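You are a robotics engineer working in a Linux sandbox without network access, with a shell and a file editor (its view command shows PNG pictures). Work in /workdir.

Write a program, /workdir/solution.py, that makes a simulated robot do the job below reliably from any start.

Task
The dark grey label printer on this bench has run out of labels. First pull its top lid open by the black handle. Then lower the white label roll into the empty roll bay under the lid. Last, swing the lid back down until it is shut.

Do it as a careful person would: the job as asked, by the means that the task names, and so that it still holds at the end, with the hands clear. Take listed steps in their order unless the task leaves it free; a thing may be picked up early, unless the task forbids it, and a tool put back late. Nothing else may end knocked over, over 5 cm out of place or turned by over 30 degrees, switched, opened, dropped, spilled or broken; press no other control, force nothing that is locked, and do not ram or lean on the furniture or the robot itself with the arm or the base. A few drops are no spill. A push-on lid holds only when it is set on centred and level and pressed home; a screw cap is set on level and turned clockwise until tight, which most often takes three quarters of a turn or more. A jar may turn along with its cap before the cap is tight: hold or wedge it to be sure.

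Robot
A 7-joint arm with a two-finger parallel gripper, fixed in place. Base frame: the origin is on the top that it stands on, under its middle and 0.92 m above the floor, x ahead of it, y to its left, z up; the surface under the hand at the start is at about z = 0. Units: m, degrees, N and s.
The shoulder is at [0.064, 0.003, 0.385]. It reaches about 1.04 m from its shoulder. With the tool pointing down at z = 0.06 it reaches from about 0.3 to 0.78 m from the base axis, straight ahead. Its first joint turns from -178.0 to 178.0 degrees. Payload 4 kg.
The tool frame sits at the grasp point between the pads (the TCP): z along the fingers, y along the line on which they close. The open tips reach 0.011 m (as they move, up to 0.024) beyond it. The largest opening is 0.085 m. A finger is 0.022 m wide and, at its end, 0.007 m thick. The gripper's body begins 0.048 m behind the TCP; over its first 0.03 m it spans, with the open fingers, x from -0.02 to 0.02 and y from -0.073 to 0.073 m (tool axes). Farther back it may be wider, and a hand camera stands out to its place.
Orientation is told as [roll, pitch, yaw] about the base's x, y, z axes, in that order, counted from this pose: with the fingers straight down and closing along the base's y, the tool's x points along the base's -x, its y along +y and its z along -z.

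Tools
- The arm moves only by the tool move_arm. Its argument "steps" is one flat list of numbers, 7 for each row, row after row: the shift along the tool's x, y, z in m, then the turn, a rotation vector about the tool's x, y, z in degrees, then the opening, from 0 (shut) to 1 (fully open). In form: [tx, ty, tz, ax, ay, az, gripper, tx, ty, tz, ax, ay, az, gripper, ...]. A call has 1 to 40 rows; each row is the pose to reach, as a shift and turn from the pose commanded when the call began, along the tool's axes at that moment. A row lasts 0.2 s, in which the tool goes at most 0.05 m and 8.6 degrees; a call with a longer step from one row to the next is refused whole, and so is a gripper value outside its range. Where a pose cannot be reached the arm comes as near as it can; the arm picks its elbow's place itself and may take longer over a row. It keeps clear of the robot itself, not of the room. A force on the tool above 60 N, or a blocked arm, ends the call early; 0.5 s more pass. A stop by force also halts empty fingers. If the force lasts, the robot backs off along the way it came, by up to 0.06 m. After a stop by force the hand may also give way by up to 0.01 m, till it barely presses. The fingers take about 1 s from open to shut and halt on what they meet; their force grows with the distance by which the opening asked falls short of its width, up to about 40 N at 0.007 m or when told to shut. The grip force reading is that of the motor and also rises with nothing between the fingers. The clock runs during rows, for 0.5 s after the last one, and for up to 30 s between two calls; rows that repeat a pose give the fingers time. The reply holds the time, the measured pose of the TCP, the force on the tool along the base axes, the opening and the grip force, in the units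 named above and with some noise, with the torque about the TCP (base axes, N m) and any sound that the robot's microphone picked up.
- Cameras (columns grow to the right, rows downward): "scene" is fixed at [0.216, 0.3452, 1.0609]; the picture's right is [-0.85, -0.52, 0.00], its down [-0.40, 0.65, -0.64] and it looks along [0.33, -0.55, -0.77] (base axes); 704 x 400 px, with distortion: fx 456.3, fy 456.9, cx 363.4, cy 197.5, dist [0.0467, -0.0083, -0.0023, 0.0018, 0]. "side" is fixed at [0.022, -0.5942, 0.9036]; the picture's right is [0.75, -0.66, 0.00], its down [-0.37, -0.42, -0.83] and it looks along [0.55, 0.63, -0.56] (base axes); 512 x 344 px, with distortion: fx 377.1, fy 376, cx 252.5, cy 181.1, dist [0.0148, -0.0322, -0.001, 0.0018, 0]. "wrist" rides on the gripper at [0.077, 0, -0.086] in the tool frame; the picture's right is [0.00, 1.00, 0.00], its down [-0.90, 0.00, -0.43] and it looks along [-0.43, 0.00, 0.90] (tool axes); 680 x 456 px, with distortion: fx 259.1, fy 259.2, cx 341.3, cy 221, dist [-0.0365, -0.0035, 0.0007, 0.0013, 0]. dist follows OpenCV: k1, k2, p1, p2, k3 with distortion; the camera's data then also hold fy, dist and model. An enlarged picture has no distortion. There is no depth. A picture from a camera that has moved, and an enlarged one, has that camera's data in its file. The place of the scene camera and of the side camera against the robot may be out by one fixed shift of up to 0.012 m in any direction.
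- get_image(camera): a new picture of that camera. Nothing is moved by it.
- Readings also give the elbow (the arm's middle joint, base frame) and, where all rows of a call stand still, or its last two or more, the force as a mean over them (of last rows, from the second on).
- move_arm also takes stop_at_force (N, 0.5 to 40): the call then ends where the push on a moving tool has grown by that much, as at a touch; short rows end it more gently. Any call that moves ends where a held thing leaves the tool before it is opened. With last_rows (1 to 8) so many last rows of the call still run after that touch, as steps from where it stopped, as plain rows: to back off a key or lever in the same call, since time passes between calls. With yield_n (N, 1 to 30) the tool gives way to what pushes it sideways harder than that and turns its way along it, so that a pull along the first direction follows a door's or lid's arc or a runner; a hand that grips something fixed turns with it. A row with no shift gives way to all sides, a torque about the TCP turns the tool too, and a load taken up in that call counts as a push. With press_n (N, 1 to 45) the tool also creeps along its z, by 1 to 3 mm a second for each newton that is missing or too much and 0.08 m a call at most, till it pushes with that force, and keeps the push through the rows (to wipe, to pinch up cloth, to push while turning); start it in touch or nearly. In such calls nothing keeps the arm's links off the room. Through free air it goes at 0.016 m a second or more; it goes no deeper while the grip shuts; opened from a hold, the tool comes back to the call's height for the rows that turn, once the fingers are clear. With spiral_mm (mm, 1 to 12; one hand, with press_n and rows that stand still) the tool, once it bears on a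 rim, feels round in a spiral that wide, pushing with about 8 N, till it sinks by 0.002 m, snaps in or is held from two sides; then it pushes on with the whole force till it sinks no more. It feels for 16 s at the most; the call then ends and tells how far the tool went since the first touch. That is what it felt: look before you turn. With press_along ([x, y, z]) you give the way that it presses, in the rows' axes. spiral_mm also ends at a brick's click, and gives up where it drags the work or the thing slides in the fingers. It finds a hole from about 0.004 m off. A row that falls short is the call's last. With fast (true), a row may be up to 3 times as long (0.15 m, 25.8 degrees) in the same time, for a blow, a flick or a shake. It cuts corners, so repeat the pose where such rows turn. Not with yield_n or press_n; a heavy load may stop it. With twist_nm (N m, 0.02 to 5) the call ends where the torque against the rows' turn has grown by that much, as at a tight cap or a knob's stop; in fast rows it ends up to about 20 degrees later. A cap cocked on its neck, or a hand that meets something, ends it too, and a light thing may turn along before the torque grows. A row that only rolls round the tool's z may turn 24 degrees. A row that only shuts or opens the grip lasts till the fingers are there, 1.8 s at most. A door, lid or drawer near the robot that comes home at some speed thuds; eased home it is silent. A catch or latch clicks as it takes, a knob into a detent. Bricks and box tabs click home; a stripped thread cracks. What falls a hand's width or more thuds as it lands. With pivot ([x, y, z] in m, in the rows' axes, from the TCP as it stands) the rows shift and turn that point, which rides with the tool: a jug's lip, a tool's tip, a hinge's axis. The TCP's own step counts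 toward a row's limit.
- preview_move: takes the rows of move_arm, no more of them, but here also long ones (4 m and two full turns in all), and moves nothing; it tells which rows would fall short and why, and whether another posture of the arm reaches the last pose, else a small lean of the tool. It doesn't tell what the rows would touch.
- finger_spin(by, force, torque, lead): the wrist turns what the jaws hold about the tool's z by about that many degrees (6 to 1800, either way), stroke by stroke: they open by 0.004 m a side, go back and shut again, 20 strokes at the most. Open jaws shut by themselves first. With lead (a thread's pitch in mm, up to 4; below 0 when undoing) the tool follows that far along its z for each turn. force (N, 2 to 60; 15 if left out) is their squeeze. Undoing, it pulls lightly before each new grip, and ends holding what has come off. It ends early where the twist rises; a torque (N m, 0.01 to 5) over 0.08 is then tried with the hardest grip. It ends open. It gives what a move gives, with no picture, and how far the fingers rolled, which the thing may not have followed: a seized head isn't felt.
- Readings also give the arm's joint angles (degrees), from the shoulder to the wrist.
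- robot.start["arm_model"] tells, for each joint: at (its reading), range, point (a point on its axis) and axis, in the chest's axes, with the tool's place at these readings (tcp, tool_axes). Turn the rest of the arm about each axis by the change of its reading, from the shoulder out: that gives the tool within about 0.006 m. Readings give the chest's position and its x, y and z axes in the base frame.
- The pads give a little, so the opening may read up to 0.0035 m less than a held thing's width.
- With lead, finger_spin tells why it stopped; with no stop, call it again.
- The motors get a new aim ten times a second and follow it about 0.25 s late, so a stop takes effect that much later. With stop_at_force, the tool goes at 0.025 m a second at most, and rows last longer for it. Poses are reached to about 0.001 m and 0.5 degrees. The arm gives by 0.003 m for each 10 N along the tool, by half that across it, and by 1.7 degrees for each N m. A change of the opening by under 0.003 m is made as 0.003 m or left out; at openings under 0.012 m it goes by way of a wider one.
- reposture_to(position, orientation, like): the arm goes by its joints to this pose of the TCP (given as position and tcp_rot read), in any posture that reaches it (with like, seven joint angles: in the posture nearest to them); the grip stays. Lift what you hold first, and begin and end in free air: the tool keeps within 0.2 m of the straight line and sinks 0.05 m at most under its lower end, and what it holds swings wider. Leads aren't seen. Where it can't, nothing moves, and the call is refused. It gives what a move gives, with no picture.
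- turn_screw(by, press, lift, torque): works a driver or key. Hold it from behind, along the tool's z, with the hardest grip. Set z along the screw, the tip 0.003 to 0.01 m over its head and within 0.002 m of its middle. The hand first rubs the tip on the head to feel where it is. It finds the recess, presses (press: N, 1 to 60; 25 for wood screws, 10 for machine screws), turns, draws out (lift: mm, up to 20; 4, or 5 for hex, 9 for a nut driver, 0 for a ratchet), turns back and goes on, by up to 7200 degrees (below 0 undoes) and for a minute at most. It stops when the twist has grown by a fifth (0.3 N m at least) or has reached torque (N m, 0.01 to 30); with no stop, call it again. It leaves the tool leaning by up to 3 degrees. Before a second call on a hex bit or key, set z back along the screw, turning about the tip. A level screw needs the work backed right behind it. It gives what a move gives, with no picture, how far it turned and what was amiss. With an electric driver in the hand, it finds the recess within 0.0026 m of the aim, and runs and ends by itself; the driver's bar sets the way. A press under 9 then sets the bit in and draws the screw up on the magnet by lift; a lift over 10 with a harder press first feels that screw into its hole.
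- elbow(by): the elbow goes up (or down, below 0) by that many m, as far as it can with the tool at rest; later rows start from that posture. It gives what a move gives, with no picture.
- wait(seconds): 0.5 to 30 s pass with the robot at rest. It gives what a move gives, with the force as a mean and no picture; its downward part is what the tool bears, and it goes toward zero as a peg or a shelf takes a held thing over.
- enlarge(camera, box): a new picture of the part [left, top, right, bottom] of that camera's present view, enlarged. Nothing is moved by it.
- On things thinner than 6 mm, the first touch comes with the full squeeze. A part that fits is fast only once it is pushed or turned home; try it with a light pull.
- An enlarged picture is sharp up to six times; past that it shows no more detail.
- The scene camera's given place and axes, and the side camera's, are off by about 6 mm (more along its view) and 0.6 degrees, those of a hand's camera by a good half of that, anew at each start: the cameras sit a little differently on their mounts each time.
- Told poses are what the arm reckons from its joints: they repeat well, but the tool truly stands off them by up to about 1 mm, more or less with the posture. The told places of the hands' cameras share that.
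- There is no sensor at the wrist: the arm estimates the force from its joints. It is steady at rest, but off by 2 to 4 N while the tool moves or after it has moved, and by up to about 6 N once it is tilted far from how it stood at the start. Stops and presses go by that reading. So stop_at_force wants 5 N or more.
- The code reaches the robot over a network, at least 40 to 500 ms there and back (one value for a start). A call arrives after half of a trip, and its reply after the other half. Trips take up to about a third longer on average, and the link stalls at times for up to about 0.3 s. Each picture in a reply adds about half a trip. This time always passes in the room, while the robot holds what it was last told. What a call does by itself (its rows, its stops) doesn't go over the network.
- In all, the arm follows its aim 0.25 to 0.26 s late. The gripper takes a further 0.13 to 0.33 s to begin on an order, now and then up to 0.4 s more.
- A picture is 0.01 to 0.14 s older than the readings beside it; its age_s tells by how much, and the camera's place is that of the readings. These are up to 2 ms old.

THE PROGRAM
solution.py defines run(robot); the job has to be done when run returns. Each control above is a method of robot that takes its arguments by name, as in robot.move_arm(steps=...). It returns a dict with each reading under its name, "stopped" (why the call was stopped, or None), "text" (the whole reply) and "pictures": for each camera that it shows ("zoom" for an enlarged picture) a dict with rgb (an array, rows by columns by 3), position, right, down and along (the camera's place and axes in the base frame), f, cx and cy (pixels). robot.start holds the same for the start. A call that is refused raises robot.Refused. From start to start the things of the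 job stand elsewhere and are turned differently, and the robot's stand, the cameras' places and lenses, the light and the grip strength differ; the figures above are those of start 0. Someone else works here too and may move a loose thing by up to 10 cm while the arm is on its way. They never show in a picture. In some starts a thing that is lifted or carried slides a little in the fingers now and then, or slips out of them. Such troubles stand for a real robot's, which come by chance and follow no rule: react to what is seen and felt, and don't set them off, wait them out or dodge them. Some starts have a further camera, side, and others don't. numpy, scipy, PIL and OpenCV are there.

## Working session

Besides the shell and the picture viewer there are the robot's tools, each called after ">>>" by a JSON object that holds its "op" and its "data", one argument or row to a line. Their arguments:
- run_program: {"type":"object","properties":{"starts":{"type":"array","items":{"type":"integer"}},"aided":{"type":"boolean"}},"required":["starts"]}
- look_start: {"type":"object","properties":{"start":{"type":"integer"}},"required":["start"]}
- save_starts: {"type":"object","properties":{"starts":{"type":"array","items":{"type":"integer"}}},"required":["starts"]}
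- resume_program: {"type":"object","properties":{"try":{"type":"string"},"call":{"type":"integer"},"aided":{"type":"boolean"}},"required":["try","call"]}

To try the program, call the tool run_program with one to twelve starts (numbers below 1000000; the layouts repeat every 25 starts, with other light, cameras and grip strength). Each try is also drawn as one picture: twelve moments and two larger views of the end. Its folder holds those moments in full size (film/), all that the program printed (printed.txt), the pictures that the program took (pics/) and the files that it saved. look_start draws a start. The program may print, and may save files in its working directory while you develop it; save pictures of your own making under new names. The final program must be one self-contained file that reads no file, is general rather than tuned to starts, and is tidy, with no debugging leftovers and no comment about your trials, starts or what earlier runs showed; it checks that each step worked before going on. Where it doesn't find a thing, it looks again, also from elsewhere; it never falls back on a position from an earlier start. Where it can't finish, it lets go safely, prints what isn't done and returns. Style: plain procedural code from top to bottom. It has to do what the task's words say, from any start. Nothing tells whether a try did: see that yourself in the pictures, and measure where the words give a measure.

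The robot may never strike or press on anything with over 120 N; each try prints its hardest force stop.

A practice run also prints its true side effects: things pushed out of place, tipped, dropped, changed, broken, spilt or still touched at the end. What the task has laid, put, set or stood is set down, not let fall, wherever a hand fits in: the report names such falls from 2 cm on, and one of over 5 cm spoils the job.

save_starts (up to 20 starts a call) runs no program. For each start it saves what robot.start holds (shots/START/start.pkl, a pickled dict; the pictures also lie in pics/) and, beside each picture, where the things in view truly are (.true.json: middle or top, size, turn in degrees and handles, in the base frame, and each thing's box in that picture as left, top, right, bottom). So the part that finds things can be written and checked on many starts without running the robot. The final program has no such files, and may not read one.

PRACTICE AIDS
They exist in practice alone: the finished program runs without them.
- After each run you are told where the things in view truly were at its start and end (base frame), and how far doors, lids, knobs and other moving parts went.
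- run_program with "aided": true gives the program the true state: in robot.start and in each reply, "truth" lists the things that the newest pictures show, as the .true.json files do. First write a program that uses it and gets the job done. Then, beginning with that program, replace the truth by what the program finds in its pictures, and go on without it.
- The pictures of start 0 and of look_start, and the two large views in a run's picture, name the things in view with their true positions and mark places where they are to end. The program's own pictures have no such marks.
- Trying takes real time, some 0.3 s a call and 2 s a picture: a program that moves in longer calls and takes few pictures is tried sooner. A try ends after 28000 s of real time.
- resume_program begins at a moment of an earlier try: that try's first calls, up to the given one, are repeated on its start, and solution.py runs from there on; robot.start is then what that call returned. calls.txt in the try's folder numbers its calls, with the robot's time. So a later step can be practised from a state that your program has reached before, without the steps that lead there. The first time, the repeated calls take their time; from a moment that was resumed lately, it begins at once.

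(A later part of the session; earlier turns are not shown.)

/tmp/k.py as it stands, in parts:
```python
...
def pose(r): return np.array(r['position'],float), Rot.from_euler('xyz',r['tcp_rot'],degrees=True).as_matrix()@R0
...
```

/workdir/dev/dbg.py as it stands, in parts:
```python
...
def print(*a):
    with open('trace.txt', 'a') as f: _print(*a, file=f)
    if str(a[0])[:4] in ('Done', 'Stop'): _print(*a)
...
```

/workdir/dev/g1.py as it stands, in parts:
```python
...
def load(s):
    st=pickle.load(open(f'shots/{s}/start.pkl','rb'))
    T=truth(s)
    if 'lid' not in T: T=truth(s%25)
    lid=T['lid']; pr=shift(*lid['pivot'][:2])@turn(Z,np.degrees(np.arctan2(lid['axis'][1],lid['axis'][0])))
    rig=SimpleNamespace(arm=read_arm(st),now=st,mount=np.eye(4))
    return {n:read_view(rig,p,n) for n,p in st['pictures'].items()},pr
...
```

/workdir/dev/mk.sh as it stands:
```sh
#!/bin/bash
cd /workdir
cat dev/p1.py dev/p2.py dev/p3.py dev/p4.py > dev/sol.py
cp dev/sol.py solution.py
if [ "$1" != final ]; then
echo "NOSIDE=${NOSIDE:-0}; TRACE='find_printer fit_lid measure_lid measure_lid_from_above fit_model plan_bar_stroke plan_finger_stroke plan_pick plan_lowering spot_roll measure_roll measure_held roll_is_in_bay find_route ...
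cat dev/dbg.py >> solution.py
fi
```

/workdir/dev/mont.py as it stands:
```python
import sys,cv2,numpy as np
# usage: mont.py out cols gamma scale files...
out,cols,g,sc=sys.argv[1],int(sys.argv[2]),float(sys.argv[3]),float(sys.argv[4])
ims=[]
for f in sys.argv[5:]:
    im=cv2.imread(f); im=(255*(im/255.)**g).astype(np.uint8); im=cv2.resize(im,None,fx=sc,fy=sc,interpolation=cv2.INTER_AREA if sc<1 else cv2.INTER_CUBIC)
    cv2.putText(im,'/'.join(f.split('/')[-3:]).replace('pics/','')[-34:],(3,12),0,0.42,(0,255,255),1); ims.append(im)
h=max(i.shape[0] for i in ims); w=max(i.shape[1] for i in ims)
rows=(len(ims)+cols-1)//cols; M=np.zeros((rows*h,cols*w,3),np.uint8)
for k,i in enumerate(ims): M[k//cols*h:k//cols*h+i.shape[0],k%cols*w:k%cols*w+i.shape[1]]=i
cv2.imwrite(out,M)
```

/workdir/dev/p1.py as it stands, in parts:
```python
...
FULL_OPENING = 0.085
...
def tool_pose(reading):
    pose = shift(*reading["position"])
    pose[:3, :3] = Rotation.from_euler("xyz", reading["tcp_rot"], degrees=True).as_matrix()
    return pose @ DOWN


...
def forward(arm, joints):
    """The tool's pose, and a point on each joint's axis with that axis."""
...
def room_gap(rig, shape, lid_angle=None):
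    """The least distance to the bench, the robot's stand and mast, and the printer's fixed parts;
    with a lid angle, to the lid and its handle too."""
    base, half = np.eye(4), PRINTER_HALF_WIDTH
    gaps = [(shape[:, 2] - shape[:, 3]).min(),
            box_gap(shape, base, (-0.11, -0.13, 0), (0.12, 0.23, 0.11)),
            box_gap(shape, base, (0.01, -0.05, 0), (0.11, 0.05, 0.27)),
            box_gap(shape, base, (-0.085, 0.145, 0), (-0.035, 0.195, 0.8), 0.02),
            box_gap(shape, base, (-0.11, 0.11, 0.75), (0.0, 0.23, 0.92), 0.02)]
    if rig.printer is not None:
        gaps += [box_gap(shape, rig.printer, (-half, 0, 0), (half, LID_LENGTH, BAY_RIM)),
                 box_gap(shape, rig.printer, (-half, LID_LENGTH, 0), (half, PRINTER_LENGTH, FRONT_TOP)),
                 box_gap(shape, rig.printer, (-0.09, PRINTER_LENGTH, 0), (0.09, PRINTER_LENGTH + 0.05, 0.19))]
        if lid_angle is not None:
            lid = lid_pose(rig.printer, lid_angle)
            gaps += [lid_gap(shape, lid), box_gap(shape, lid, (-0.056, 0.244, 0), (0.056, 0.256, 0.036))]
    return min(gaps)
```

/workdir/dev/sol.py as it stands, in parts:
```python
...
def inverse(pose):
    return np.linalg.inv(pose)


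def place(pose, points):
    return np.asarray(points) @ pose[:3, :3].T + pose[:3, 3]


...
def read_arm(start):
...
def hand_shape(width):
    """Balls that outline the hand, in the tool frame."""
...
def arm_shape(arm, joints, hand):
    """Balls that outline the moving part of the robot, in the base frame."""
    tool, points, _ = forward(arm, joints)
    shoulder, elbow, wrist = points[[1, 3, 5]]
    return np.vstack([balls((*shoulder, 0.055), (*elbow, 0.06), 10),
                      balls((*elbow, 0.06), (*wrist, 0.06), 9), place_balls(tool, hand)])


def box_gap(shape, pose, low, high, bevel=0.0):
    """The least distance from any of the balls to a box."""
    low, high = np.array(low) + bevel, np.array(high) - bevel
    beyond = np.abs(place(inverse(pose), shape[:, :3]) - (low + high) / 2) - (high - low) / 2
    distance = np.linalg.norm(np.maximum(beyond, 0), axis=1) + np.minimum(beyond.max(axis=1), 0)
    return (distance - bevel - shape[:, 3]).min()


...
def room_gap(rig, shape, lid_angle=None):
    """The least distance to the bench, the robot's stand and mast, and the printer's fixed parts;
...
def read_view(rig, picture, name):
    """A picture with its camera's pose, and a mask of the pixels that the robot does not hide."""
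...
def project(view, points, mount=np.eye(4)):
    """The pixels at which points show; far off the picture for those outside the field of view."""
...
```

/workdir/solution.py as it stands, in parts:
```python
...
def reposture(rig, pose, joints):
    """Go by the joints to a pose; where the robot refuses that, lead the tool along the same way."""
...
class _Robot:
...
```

```bash
cd /workdir; head -24 runs/029_start39/trace.txt | cut -c1-330; echo; head -20 runs/029_start14/trace.txt | cut -c1-250; grep -l "arm was blocked" runs/*/trace.txt runs/*/printed.txt runs/*/calls.txt
```

```text
TRUE {'name': 'invoice label printer lid', 'centre': [0.657, 0.474, 0.261], 'axis': [0.71, 0.71, 0.0], 'pivot': [0.756, 0.375, 0.27]}
TRUE {'name': 'label roll', 'centre': [0.395, 0.136, 0.052]}
# find_route -> ([45, 34, 0, 39, 0, 83, -139])
1 repost t1.6 p[0.162, 0.3423, 0.6301] r[0.2, 0.0, -2.2] F[0.4, -0.1, 1.8] op0.0852/0.1 q[76, 10, 4, 53, -1, 116, 105] STOP the arm was blocked (arm near the robot's body); the commanded pose is now the measured one {'stops so far': 1} TRUE lid -0.0 TRUE roll ([0.395, 0.136, 0.052], 0, -39.0)
# find_route -> ([45, 32, 0, 30, 0, 95, -139])
2 repost t3.0 p[0.1638, 0.3437, 0.6308] r[0.3, -0.1, -3.9] F[-1.3, 0.1, -0.5] op0.0852/0.1 q[76, 10, 4, 53, -1, 116, 104] STOP the arm was blocked (forearm on the robot's body); the commanded pose is now the measured one {'stops so far': 2}
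# find_route -> ([46, 11, 0, 89, 1, 40, -141])
3 repost t4.3 p[0.1642, 0.344, 0.6305] r[0.4, -0.1, -4.6] F[0.5, -0.7, -0.3] op0.0852/0.1 q[76, 10, 4, 53, -1, 116, 103] STOP the arm was blocked (arm near the robot's body); the commanded pose is now the measured one {'stops so far': 3}
# find_route -> ([45, 3, 0, 89, 0, 48, -139])
4 repost t9.3 p[0.2533, 0.3852, 0.5934] r[5.3, 12.4, -94.1] F[0.7, -0.5, 2.8] op0.0852/0.0 q[66, 8, 3, 65, 0, 94, 22] {'stops so far': 3}
5 repost t14.2 p[0.3487, 0.3958, 0.5702] r[-23.2, 13.8, 172.8] F[-2.0, -0.7, 1.6] op0.0852/0.1 q[59, 5, 6, 77, -1, 71, -58] {'stops so far': 3}
6 repost t19.2 p[0.4396, 0.3753, 0.5587] r[-29.1, -28.7, 93.7] F[0.5, 1.9, 1.7] op0.0852/0.1 q[49, 3, 4, 89, 0, 48, -138] {'stops so far': 3}
# find_route -> ([47, 32, 0, 62, 1, 62, -51])
9 repost t26.0 p[0.5177, 0.4798, 0.4349] r[-18.3, 15.6, 173.6] F[0.6, 0.1, 1.8] op0.0852/0.1 q[46, 32, -1, 62, 2, 62, -51] {'stops so far': 3}
# find_route -> ([42, 27, 0, 53, -1, 76, 44])
12 repost t33.1 p[0.5249, 0.4248, 0.528] r[16.4, 17.8, -91.8] F[-1.1, 0.3, 2.7] op0.0852/0.1 q[40, 28, -3, 53, 1, 76, 43] {'stops so far': 3}
# find_route -> ([41, 40, 0, 44, -1, 72, 135])
15 repost t40.2 p[0.5905, 0.4715, 0.4548] r[18.6, -15.8, -6.6] F[-1.3, -0.4, 2.4] op0.0852/0.0 q[40, 40, -2, 45, 0, 71, 134] {'stops so far': 3}
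# share printer 0.89
# share printer 0.73
# find_printer -> None [1.7s]
#   printer pose[ 0.7573  0.3759  0.0003  0.      0.     45.0539] mount pose[ 0.0035 -0.0021  0.001  -0.0367  0.1298  0.0085]
# plan_bar_stroke -> {'hold': {'lean': -62, 'side': 180, 'tilt': -45}, 'width': '0.021', 'start': '0.000', 'end': '92', 'tip_over': '0', 'strain': '33.927', 'joints': '[91, 45, 50, 89, 5, 16, -11]'}
18 move_a t44.7 p[0.5906, 0.4714, 0.4551] r[18.3, -15.8, -6.6] F[1.5, 1.6, 2.3] op0.0207/0.0 q[40, 40, -2, 44, 0, 72, 134] {'stops so far': 3}

TRUE {'name': 'invoice label printer lid', 'centre': [0.657, 0.474, 0.261], 'axis': [0.71, 0.71, 0.0], 'pivot': [0.756, 0.375, 0.27]}
TRUE {'name': 'label roll', 'centre': [0.395, 0.136, 0.052]}
# find_route -> ([44, 31, 0, 44, 0, 81, -139])
1 repost t5.2 p[0.247, 0.4194, 0.6007] r[2.8, 7.5, -91.4] F[0.1, 0.5, -1.0] op0.0851/0.0 q[64, 18, -3, 50, 1, 105, 22] TRUE lid -0.0 TRUE roll ([0.395, 0.136, 0.052], 0, -39.0)
2 repost t10.2 p[0.3785, 0.4556, 0.5717] r[-13.7, 8.5, 175.7] F[0.5, 0.6, -0.9] op0.0851/0.0 q[55, 24, 0, 47, 0, 93, -58]
3 repost t15.1 p[0.5247, 0.4514, 0.5429] r[-16.3, -17.6, 87.6] F[0.9, 0.8, -0.1] op0.0851/0.1 q[45, 31, 2, 43, -1, 81, -139]
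# find_route -> ([45, 50, 0, 21, 0, 97, -50])
6 repost t22.1 p[0.5438, 0.4862, 0.4513] r[-9.0, 8.0, 174.3] F[1.1, 0.2, -0.8] op0.0851/0.0 q[45, 50, -2, 21, 3, 97, -51]
# find_route -> ([41, 25, 0, 57, -1, 74, 44])
9 repost t29.4 p[0.5233, 0.4069, 0.5279] r[16.3, 17.8, -92.6] F[1.3, 0.1, -1.0] op0.0851/0.0 q[40, 25, -2, 56, 0, 74, 44]
# find_route -> ([40, 38, 0, 49, -1, 70, 135])
12 repost t36.6 p[0.5896, 0.4517, 0.4548] r[18.3, -15.8, -7.6] F[1.4, 0.5, -0.7] op0.0851/0.0 q[39, 38, -2, 49, 0, 69, 135]
# share printer 0.89
# share printer 0.72
# find_printer -> None [1.4s]
#   printer pose[ 0.7559  0.376   0.0001  0.      0.     44.9829] mount pose[-0.002   0.0009  0.0001 -0.1228  0.0127 -0.0256]
# plan_bar_stroke -> {'hold': {'lean': -62, 'side': 180, 'tilt': -45}, 'width': '0.021', 'start': '0.000', 'end': '92', 'tip_over': '0', 'strain': '29.340', 'joints': '[91, 45, 50, 89, 6, 16, -11]'}
15 move_a t41.6 p[0.5896, 0.4517, 0.4549] r[18.3, -15.8, -7.6] F[1.5, 0.5, -0.7] op0.0205/0.1 q[39, 38, -2, 49, 0, 69, 134]
# find_route -> [[82, 41, 44, 78, 7, 26, -4], [91, 45, 50, 89, 6, 16, -11]]
16 repost t46.1 p[0.5917, 0.5008, 0.3987] r[34.9, -2.6, -66.5] F[1.1, -0.1, -1.0] op0.0205/0.2 q[61, 39, 22, 63, 3, 48, 66]
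runs/029_start39/trace.txt
runs/012_start6/printed.txt
```

View /workdir/runs/029_start39/film.png

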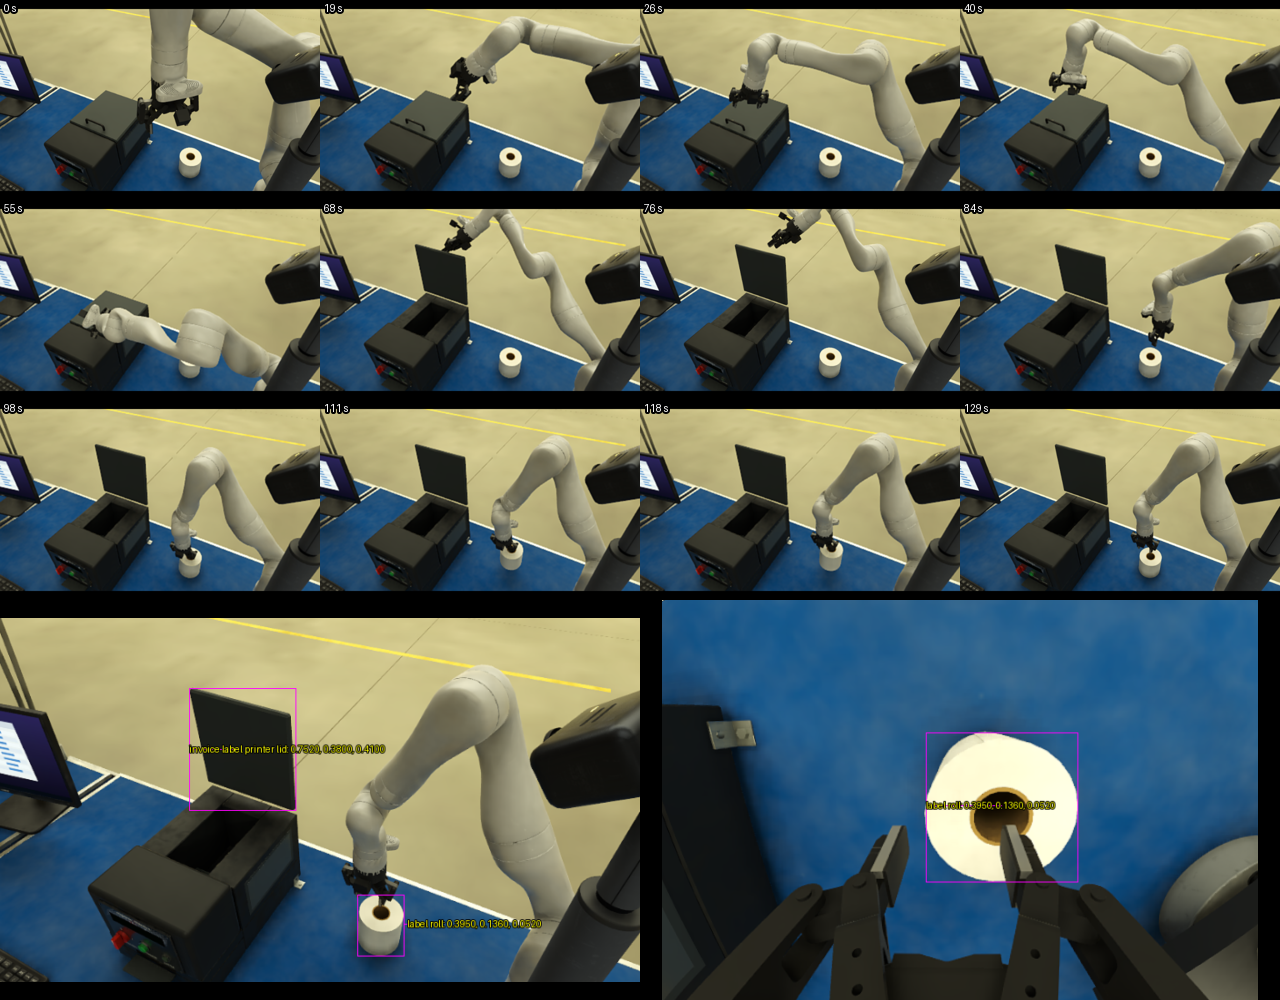

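>>> {"op": "save_starts", "data": {
  "starts": [39,64,89,114,139]
}}

```text
shots/39: start.pkl, pics/000_scene.true.json, pics/000_wrist.true.json, pics/000_side.true.json
shots/64: start.pkl, pics/000_scene.true.json, pics/000_wrist.true.json, pics/000_side.true.json
shots/89: start.pkl, pics/000_scene.true.json, pics/000_wrist.true.json, pics/000_side.true.json
shots/114: start.pkl, pics/000_scene.true.json, pics/000_wrist.true.json, pics/000_side.true.json
shots/139: start.pkl, pics/000_scene.true.json, pics/000_wrist.true.json, pics/000_side.true.json
```

```bash
cd /workdir; python3 - <<'EOF'
import sys; sys.path.insert(0,'dev')
from t2 import *
import os
np.set_printoptions(precision=3,suppress=True,linewidth=200)
rows=[]
for s in sorted(map(int,os.listdir('shots')),key=lambda s:(s%25,s)):
    st=pickle.load(open(f'shots/{s}/start.pkl','rb'))
    rig=SimpleNamespace(arm=read_arm(st),printer=None)
    sh=arm_shape(rig.arm,np.array(st['joint angles']),hand_shape(0.085))
    if s<25 or s%25==14: print(s,st['joint angles'],'elbow',st['elbow'],'scene',np.array(st['pictures']['scene']['position']),'gap %.3f'%room_gap(rig,sh[3:]), 'head %.3f'%box_gap(sh,np.eye(4),(-0.11, 0.11, 0.75), (0.0, 0.23, 0.92), 0.02))
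print(st['text'][:1500])
EOF
python3 dev/mont.py pics/a.png 2 0.7 1.3 shots/39/pics/000_side.png shots/39/pics/000_scene.png shots/64/pics/000_side.png shots/89/pics/000_side.png
```

```text
0 [127.1, -15.2, 89.4, 61.7, 17.1, 117.6, 150.3] elbow [0.1319, -0.0759, 0.7929] scene [0.216 0.345 1.061] gap 0.159 head 0.164
1 [69.4, 8.7, 6.6, 55.2, -1.1, 116.2, 116.6] elbow [0.088, 0.058, 0.801] scene [ 0.537 -0.678  1.38 ] gap 0.049 head 0.049
2 [-3.3, 6.8, -33.0, 58.5, 4.1, 115.6, 152.2] elbow [0.106, -0.0089, 0.803] scene [ 1.072 -0.166  0.874] gap 0.105 head 0.105
3 [23.7, 5.8, -8.8, 58.6, 1.1, 115.8, 148.1] elbow [0.1001, 0.0121, 0.804] scene [0.879 0.433 1.047] gap 0.088 head 0.088
4 [128.2, -15.1, 89.1, 61.6, 17.1, 117.5, 148.9] elbow [0.1329, -0.074, 0.7931] scene [ 0.613 -0.476  1.042] gap 0.159 head 0.163
5 [0.9, 6.4, -28.8, 58.7, 3.5, 115.5, 152.0] elbow [0.104, -0.005, 0.8029] scene [ 0.837 -0.588  0.964] gap 0.102 head 0.102
6 [30.2, 5.0, 53.4, 61.1, -4.5, 115.8, -158.8] elbow [0.1, 0.0137, 0.8041] scene [-0.052 -1.146  1.062] gap 0.086 head 0.086
7 [7.3, 6.1, -21.8, 58.7, 2.5, 115.6, 152.1] elbow [0.1031, 0.0, 0.8029] scene [ 0.974 -0.041  1.04 ] gap 0.097 head 0.097
8 [50.6, 5.7, 65.3, 61.7, -5.7, 115.8, -168.0] elbow [0.097, 0.031, 0.8029] scene [0.941 0.204 1.017] gap 0.073 head 0.073
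9 [69.8, 8.8, 6.2, 55.0, -1.1, 116.2, 116.0] elbow [0.0879, 0.059, 0.8011] scene [ 0.514 -0.435  1.082] gap 0.048 head 0.048
10 [67.8, 8.7, 4.2, 54.9, -0.7, 116.3, 116.1] elbow [0.089, 0.057, 0.801] scene [ 0.241 -0.478  1.087] gap 0.051 head 0.051
11 [121.7, -15.2, 88.7, 61.7, 17.2, 117.5, 155.1] elbow [0.124, -0.0819, 0.793] scene [ 0.868 -0.457  1.083] gap 0.159 head 0.165
12 [122.7, -15.4, 88.5, 61.6, 17.4, 117.4, 154.1] elbow [0.1272, -0.083, 0.7919] scene [ 0.785 -0.128  1.078] gap 0.160 head 0.166
13 [114.2, -15.2, 88.5, 61.8, 17.1, 117.3, 162.5] elbow [0.1131, -0.0899, 0.7929] scene [0.365 0.726 1.031] gap 0.160 head 0.165
14 [74.0, 10.7, -4.0, 52.6, 0.8, 116.7, 102.5] elbow [0.087, 0.073, 0.7979] scene [ 0.582 -0.451  0.889] gap 0.035 head 0.035
39 [75.9, 9.8, 3.4, 53.4, -0.7, 116.6, 107.3] elbow [0.0829, 0.0689, 0.799] scene [-0.208  0.474  1.036] gap 0.036 head 0.036
64 [54.0, 7.0, 5.1, 57.2, -0.7, 115.8, 130.9] elbow [0.0952, 0.039, 0.802] scene [ 0.326 -0.315  1.079] gap 0.067 head 0.067
89 [125.0, -15.0, 88.9, 61.7, 17.2, 117.5, 152.0] elbow [0.129, -0.0781, 0.793] scene [1.033 0.021 1.033] gap 0.159 head 0.163
114 [54.8, 6.7, 8.4, 57.5, -1.1, 115.8, 133.1] elbow [0.093, 0.0381, 0.8029] scene [-0.253  0.537  0.894] gap 0.066 head 0.066
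139 [71.5, 9.4, 3.0, 54.2, -0.5, 116.5, 111.3] elbow [0.0871, 0.0639, 0.8002] scene [ 0.418 -0.257  1.124] gap 0.043 head 0.043
15 [115.7, -15.2, 88.5, 61.8, 17.2, 117.5, 160.9] elbow [0.115, -0.0888, 0.793] scene [ 1.049 -0.259  1.097] gap 0.160 head 0.165
16 [27.5, 5.7, 57.2, 61.0, -5.3, 115.7, -152.8] elbow [0.106, 0.0141, 0.8031] scene [0.673 0.729 0.913] gap 0.090 head 0.090
17 [27.1, 5.7, -5.6, 58.7, 0.6, 115.6, 147.6] elbow [0.099, 0.014, 0.8041] scene [ 1.148 -0.172  1.001] gap 0.086 head 0.086
18 [40.9, 5.7, 63.2, 61.4, -5.6, 115.9, -160.2] elbow [0.101, 0.0242, 0.8029] scene [0.289 0.814 0.957] gap 0.081 head 0.081
19 [62.3, 8.1, 4.2, 55.9, -0.6, 116.1, 121.4] elbow [0.0921, 0.05, 0.801] scene [ 0.79  -0.324  0.973] gap 0.058 head 0.058
20 [-5.5, 6.8, -34.3, 58.6, 4.3, 115.7, 153.2] elbow [0.1059, -0.0111, 0.8029] scene [1.256 0.043 0.815] gap 0.106 head 0.106
21 [53.3, 7.0, 74.0, 61.7, -7.5, 116.2, -162.7] elbow [0.1019, 0.04, 0.8021] scene [ 0.716 -0.46   0.882] gap 0.072 head 0.072
22 [69.2, 8.8, 6.1, 55.1, -1.0, 116.3, 116.4] elbow [0.0879, 0.059, 0.8009] scene [0.583 0.86  0.84 ] gap 0.049 head 0.049
23 [50.0, 6.7, 4.2, 57.5, -0.5, 115.8, 134.0] elbow [0.096, 0.0341, 0.803] scene [ 0.65  -0.721  0.819] gap 0.070 head 0.070
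24 [126.5, -15.2, 89.3, 61.6, 17.1, 117.4, 150.8] elbow [0.131, -0.077, 0.7931] scene [-0.101  0.701  0.921] gap 0.159 head 0.164
t: 0.0
position: [0.3711, 0.0648, 0.6299]
tcp_rot: [0.0, 0.0, 0.0]
force: [0.0, 0.0, 0.0]
torque: [0.0, 0.0, 0.0]
opening: 0.0851
finger_force: 0.1
joint angles: [126.5, -15.2, 89.3, 61.6, 17.1, 117.4, 150.8]
elbow: [0.131, -0.077, 0.7931]
chest position: [0.0001, 0.0, 0.3848]
chest axes: [[1.0, 0.0, 0.0], [0.0, 1.0, 0.0], [0.0, 0.0, 1.0]]
```

View /workdir/pics/a.png

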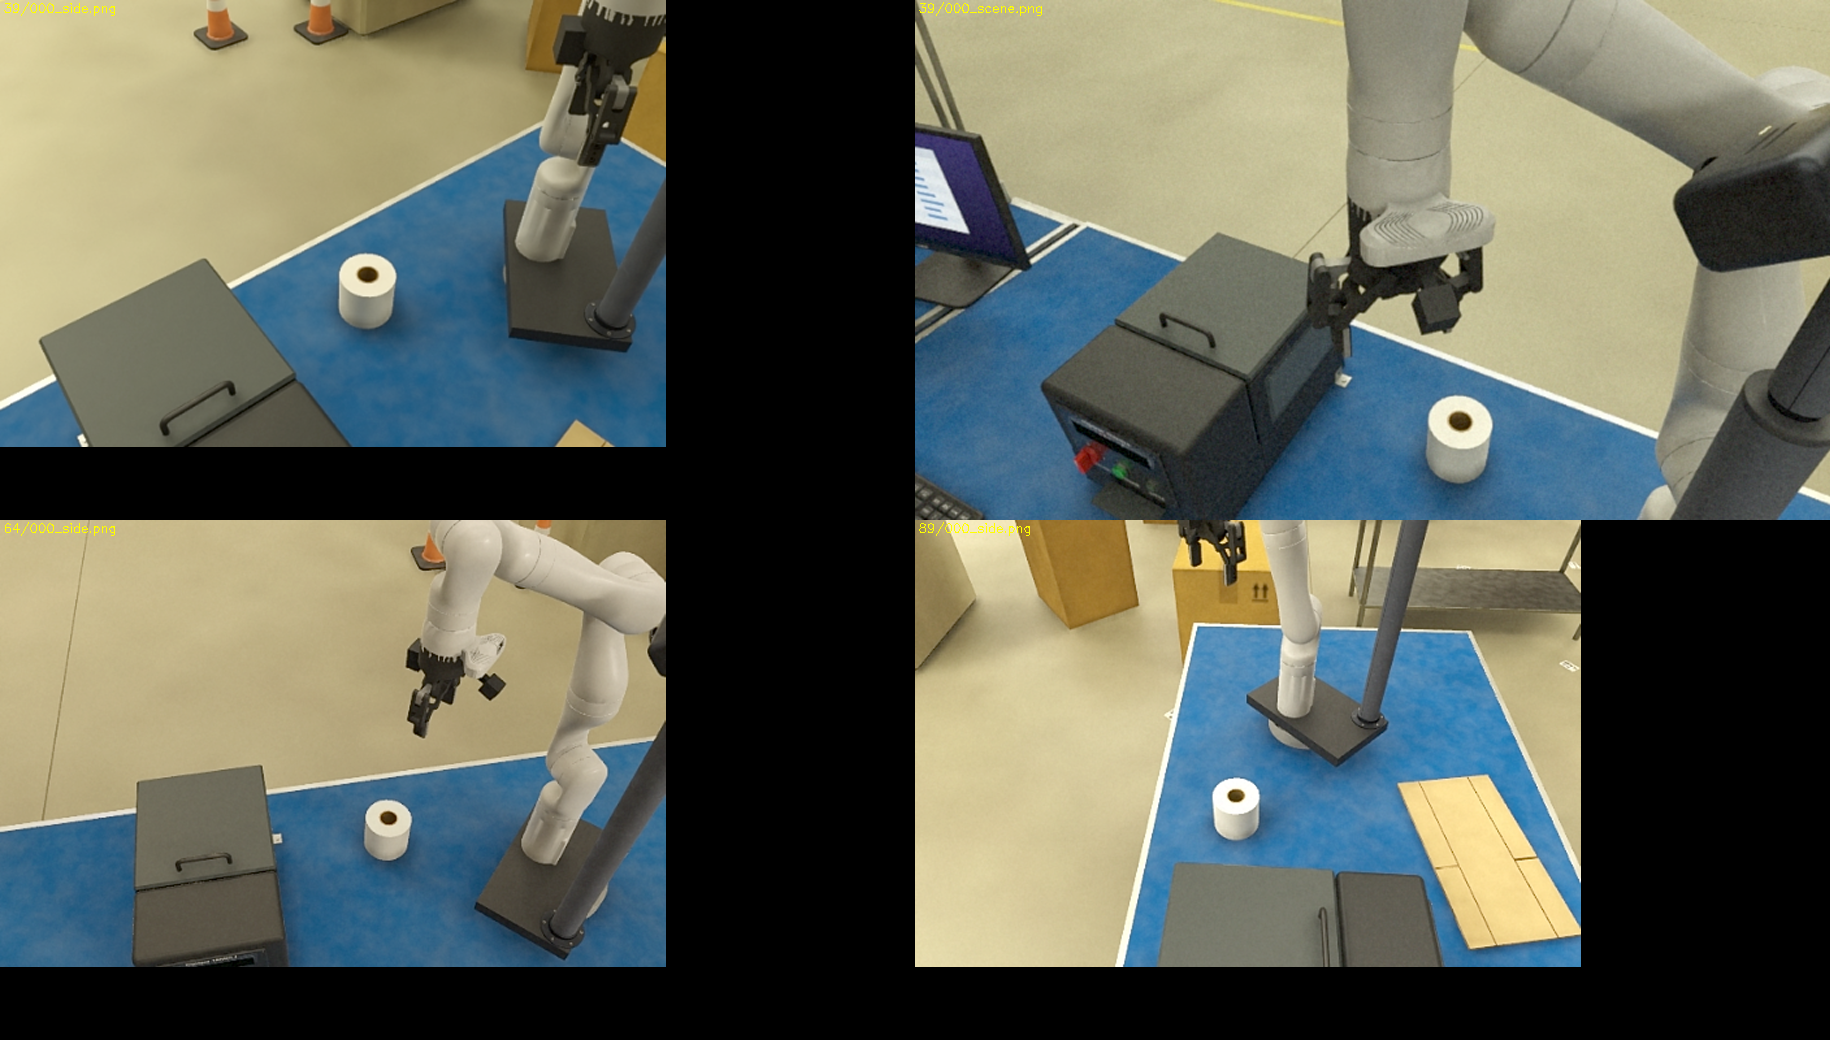

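```bash
cd /workdir; cat > dev/head.py <<'EOF'
import sys; sys.path.insert(0,'dev')
from t2 import *
import os
from PIL import Image
lo,hi=eval(sys.argv[1]) if len(sys.argv)>1 else ((-0.11, 0.11, 0.75), (0.0, 0.23, 0.92))
C=np.array(list(product(*zip(lo,hi))))
ims=[]
for s in sorted(map(int,os.listdir('shots'))):
    st=pickle.load(open(f'shots/{s}/start.pkl','rb'))
    rig=SimpleNamespace(arm=read_arm(st),now=st,mount=np.eye(4))
    for n in ('scene','side'):
        v=read_view(rig,st['pictures'][n],n); p=project(v,np.array([-0.03,0.16,0.85])); H,W=v.free.shape
        if -10<p[0]<W+10 and -10<p[1]<H+10:
            im=(255*(v.rgb/255)**0.6).astype(np.uint8).copy(); P=project(v,C)
            for i in range(8):
                for j in range(i):
                    if (C[i]!=C[j]).sum()==1 and P[i,0]>-5000 and P[j,0]>-5000: cv2.line(im,tuple(map(int,P[i])),tuple(map(int,P[j])),(255,255,0),1)
            im=cv2.resize(im,(528,330)); cv2.putText(im,f'{s} {n} {v.pose[:3,3].round(2)}',(5,15),0,0.5,(255,0,0),1)
            ims.append(im); print(s,n,p.round())
ims=ims[:12]
while len(ims)%3: ims.append(np.zeros_like(ims[0]))
Image.fromarray(np.vstack([np.hstack(ims[i:i+3]) for i in range(0,len(ims),3)])).save('pics/a.png')
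EOF
python3 dev/head.py
```

```text
1 scene [201.   7.]
7 side [134.  17.]
10 scene [96. 21.]
11 scene [224.  -1.]
11 side [451.  36.]
18 side [391.  51.]
24 scene [686.  10.]
110 side [98.  9.]
111 side [46. 45.]
131 scene [89.  2.]
136 side [100.   2.]
161 side [90. 15.]
162 scene [52. 20.]
176 scene [195.  -7.]
186 scene [238.  -8.]
211 side [104.   9.]
212 scene [52. 28.]
234 side [502.  14.]
236 scene [257. -10.]
```

View /workdir/pics/a.png

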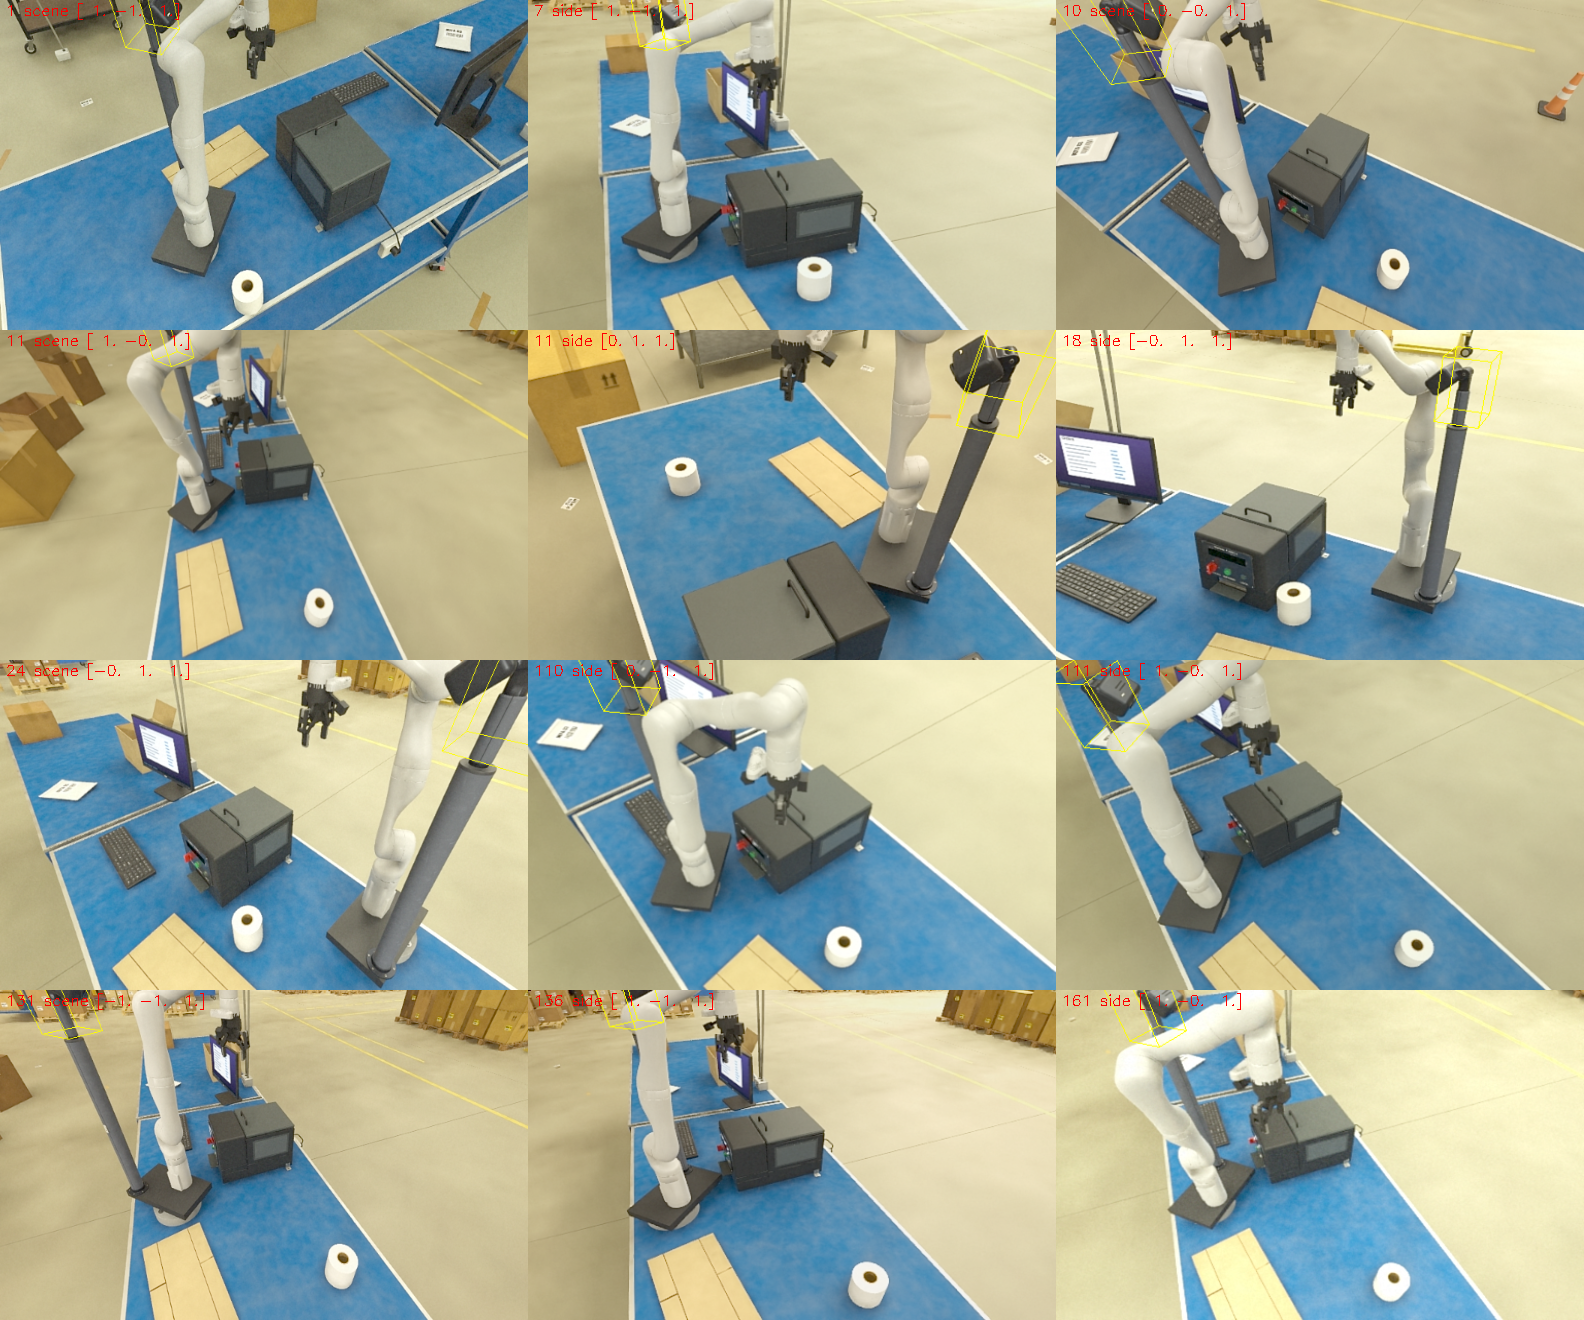

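```bash
cd /workdir; cat > dev/head2.py <<'EOF'
import sys; sys.path.insert(0,'dev')
from t2 import *
from PIL import Image
lo,hi=eval(sys.argv[1])
C=np.array(list(product(*zip(lo,hi))))
ims=[]
for s,n in ((11,'side'),(18,'side'),(111,'side'),(39,'scene'),(24,'scene'),(212,'scene'),(162,'scene'),(10,'scene')):
    st=pickle.load(open(f'shots/{s}/start.pkl','rb'))
    rig=SimpleNamespace(arm=read_arm(st),now=st,mount=np.eye(4))
    v=read_view(rig,st['pictures'][n],n); c=np.array([-0.02,0.16,0.85]); p=project(v,c); d=place(inverse(v.pose),c)[2]
    k=400/(v.lens[0,0]*0.36/d); M=np.array([[k,0,200-k*p[0]],[0,k,200-k*p[1]]])
    im=cv2.warpAffine((255*(v.rgb/255)**0.6).astype(np.uint8),M,(400,400),flags=cv2.INTER_CUBIC); P=project(v,C)*k+M[:,2]
    for i in range(8):
        for j in range(i):
            if (C[i]!=C[j]).sum()==1 and P[i,0]>-3000 and P[j,0]>-3000: cv2.line(im,tuple(map(int,P[i])),tuple(map(int,P[j])),(255,255,0),1)
    cv2.putText(im,f'{s} {n} '+' '.join('%.2f'%x for x in v.pose[:3,3]),(5,390),0,0.5,(255,0,0),1); ims.append(im)
Image.fromarray(np.vstack([np.hstack(ims[i:i+4]) for i in (0,4)])).save('pics/a.png')
EOF
python3 dev/head2.py "((-0.09,0.09,0.80),(0.04,0.25,0.92))"
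```

```text
(no output)
```

View /workdir/pics/a.png

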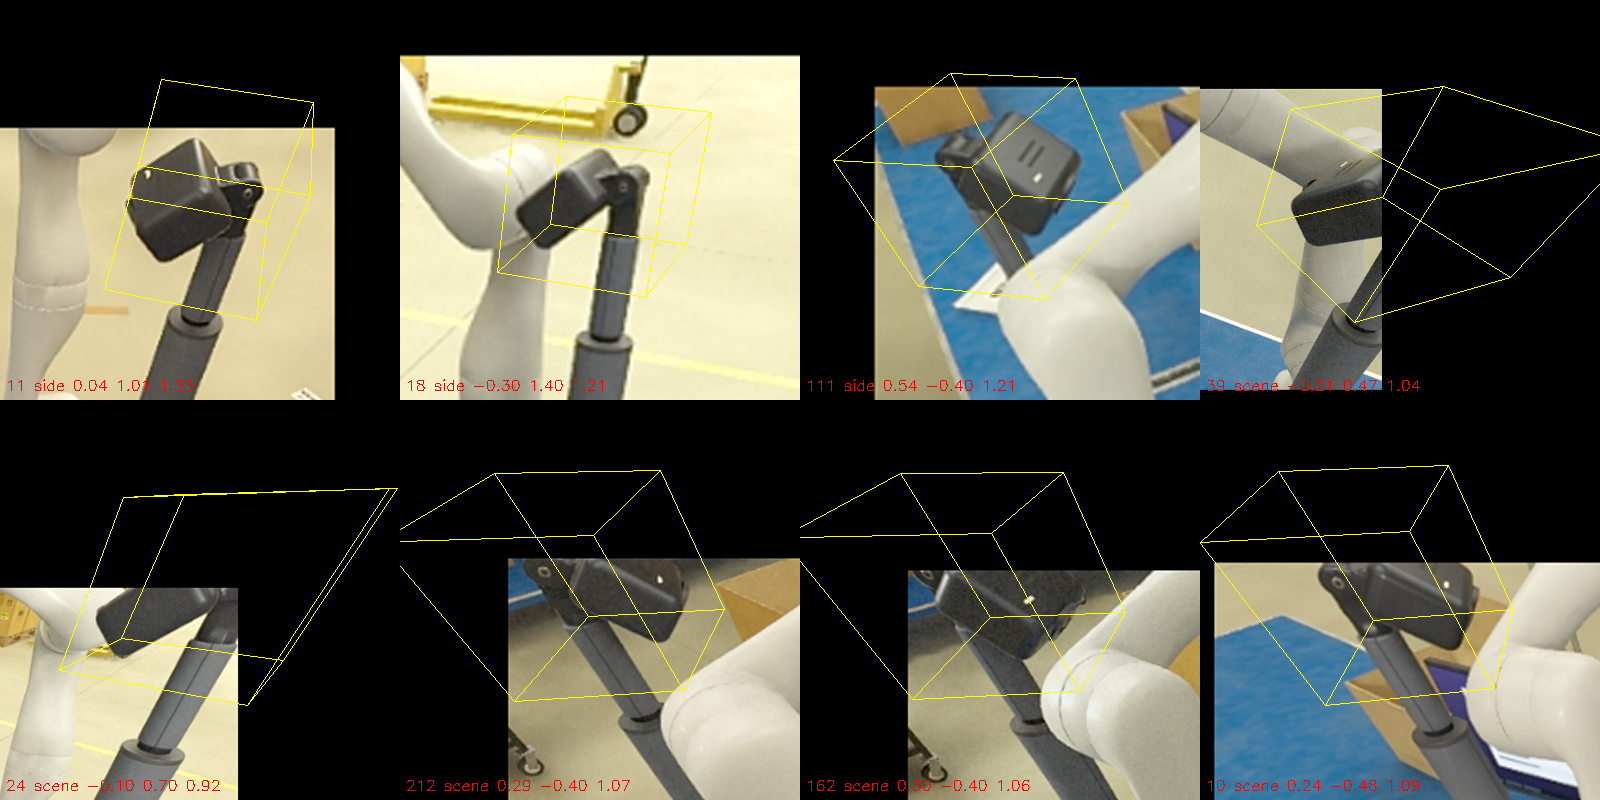

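```bash
cd /workdir; python3 - <<'EOF'
p='dev/p1.py'; s=open(p).read()
a="box_gap(shape, base, (-0.11, 0.11, 0.75), (0.0, 0.23, 0.92), 0.02)"
assert a in s
s=s.replace(a,"box_gap(shape, base, (-0.1, 0.09, 0.79), (0.045, 0.27, 0.92), 0.02)")
open(p,'w').write(s)
EOF
dev/mk.sh; cat >> solution.py <<'EOF'

def run(robot):
    robot=_Robot(robot); start = robot.start
    rig = SimpleNamespace(robot=robot, now=start, aim=tool_pose(start), width=FULL_OPENING, arm=read_arm(start),
                          fixed_cameras=[], mount=np.eye(4), printer=None, lid=0.0, roll=None, held=None)
    joints=np.array(start['joint angles']); print(room_gap(rig,arm_shape(rig.arm,joints,hand_shape(0.085))))
    joints[0]-=20
    reposture(rig,forward(rig.arm,joints)[0],joints)
    raise SystemError('probe only')
EOF
```

```text
(no output)
```

>>> {"op": "run_program", "data": {
  "starts": [39,139,14],
  "aided": true
}}

```text
start 39: the program crashed; ended at 2 s after 1 calls; force stops 0; side effects: none; picture: runs/031_start39/film.png
truly, at the start (base frame, m): invoice label printer lid middle [0.657, 0.474, 0.261], turned to -0.0 degrees (shut 0.0, open 100.0); label roll middle [0.395, 0.136, 0.052], turned -39.0 degrees
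truly, at the end (base frame, m): invoice label printer lid middle [0.657, 0.474, 0.261], turned to -0.0 degrees (shut 0.0, open 100.0); label roll middle [0.395, 0.136, 0.052], turned -39.0 degrees
truly, parts that move: invoice label printer lid turns from 0 (shut) to 100 (open) degrees: -0 at the start, -0 to -0 on the way, -0 at the end
Traceback (most recent call last):
  File "solution.py", line 1146, in run
    raise SystemError('probe only')
SystemError: probe only

start 139: the program crashed; ended at 2 s after 1 calls; force stops 0; side effects: none; picture: runs/031_start139/film.png
truly, at the start (base frame, m): invoice label printer lid middle [0.658, 0.474, 0.261], turned to -0.0 degrees (shut 0.0, open 100.0); label roll middle [0.395, 0.136, 0.052], turned -39.0 degrees
truly, at the end (base frame, m): invoice label printer lid middle [0.658, 0.474, 0.261], turned to -0.0 degrees (shut 0.0, open 100.0); label roll middle [0.395, 0.136, 0.052], turned -39.0 degrees
truly, parts that move: invoice label printer lid turns from 0 (shut) to 100 (open) degrees: -0 at the start, -0 to -0 on the way, -0 at the end
Traceback (most recent call last):
  File "solution.py", line 1146, in run
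    raise SystemError('probe only')
SystemError: probe only

start 14: the program crashed; ended at 2 s after 1 calls; force stops 0; side effects: none; picture: runs/031_start14/film.png
truly, at the start (base frame, m): invoice label printer lid middle [0.657, 0.474, 0.261], turned to -0.0 degrees (shut 0.0, open 100.0); label roll middle [0.395, 0.136, 0.052], turned -39.0 degrees
truly, at the end (base frame, m): invoice label printer lid middle [0.657, 0.474, 0.261], turned to -0.0 degrees (shut 0.0, open 100.0); label roll middle [0.395, 0.136, 0.052], turned -39.0 degrees
truly, parts that move: invoice label printer lid turns from 0 (shut) to 100 (open) degrees: -0 at the start, -0 to -0 on the way, -0 at the end
Traceback (most recent call last):
  File "solution.py", line 1146, in run
    raise SystemError('probe only')
SystemError: probe only
```

```bash
cd /workdir; dev/mk.sh final; cat runs/031*/trace.txt | cut -c1-250; python3 - <<'EOF'
import sys; sys.path.insert(0,'/workdir/dev')
from t2 import *
import os
g=[]
for s in sorted(map(int,os.listdir('shots'))):
    st=pickle.load(open(f'shots/{s}/start.pkl','rb'))
    rig=SimpleNamespace(arm=read_arm(st),printer=None)
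    sh=arm_shape(rig.arm,np.array(st['joint angles']),hand_shape(0.085))
    g.append((round(room_gap(rig,sh),3),s,st['joint angles'][:3]))
for x in sorted(g)[:25]: print(x)
EOF
```

```text
-0.00508640473411355
1 repost t1.9 p[0.2875, 0.2665, 0.6298] r[0.1, -0.1, -20.0] F[-2.0, -0.1, 0.8] op0.0852/0.1 q[52, 9, 3, 54, 0, 116, 111] TRUE lid -0.0 TRUE roll ([0.395, 0.136, 0.052], 0, -39.0)
-0.011690596768015982
1 repost t1.8 p[0.2552, 0.2999, 0.6299] r[0.0, 0.4, -19.9] F[0.3, 1.5, -0.8] op0.0851/0.0 q[53, 11, -5, 52, 1, 117, 103] TRUE lid -0.0 TRUE roll ([0.395, 0.136, 0.052], 0, -39.0)
-0.012056440975107927
1 repost t1.8 p[0.2702, 0.2851, 0.6315] r[0.2, -0.1, -19.8] F[-1.6, -0.9, -0.2] op0.0852/0.1 q[55, 10, 3, 53, 0, 117, 107] TRUE lid -0.0 TRUE roll ([0.395, 0.136, 0.052], 0, -39.0)
(np.float64(-0.012), 14, [74.0, 10.7, -4.0])
(np.float64(-0.012), 39, [75.9, 9.8, 3.4])
(np.float64(-0.012), 178, [76.7, 9.6, 7.2])
(np.float64(-0.009), 160, [74.7, 9.6, 4.8])
(np.float64(-0.008), 136, [74.2, 9.5, 5.4])
(np.float64(-0.005), 139, [71.5, 9.4, 3.0])
(np.float64(-0.003), 186, [70.1, 9.3, 1.8])
(np.float64(-0.001), 9, [69.8, 8.8, 6.2])
(np.float64(0.0), 1, [69.4, 8.7, 6.6])
(np.float64(0.0), 22, [69.2, 8.8, 6.1])
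(np.float64(0.0), 185, [69.4, 8.7, 6.3])
(np.float64(0.002), 10, [67.8, 8.7, 4.2])
(np.float64(0.003), 103, [66.6, 8.6, 3.7])
(np.float64(0.003), 201, [67.8, 8.4, 6.4])
(np.float64(0.003), 227, [67.5, 8.4, 6.5])
(np.float64(0.004), 184, [66.9, 8.4, 6.5])
(np.float64(0.005), 203, [65.7, 8.5, 4.1])
(np.float64(0.005), 234, [65.9, 8.3, 5.6])
(np.float64(0.008), 207, [64.1, 8.1, 5.3])
(np.float64(0.009), 210, [63.9, 8.0, 6.2])
(np.float64(0.01), 19, [62.3, 8.1, 4.2])
(np.float64(0.011), 101, [61.7, 8.0, 4.2])
(np.float64(0.011), 235, [63.0, 7.5, 8.3])
(np.float64(0.013), 154, [60.4, 7.7, 4.7])
(np.float64(0.015), 153, [58.1, 7.6, 3.7])
```

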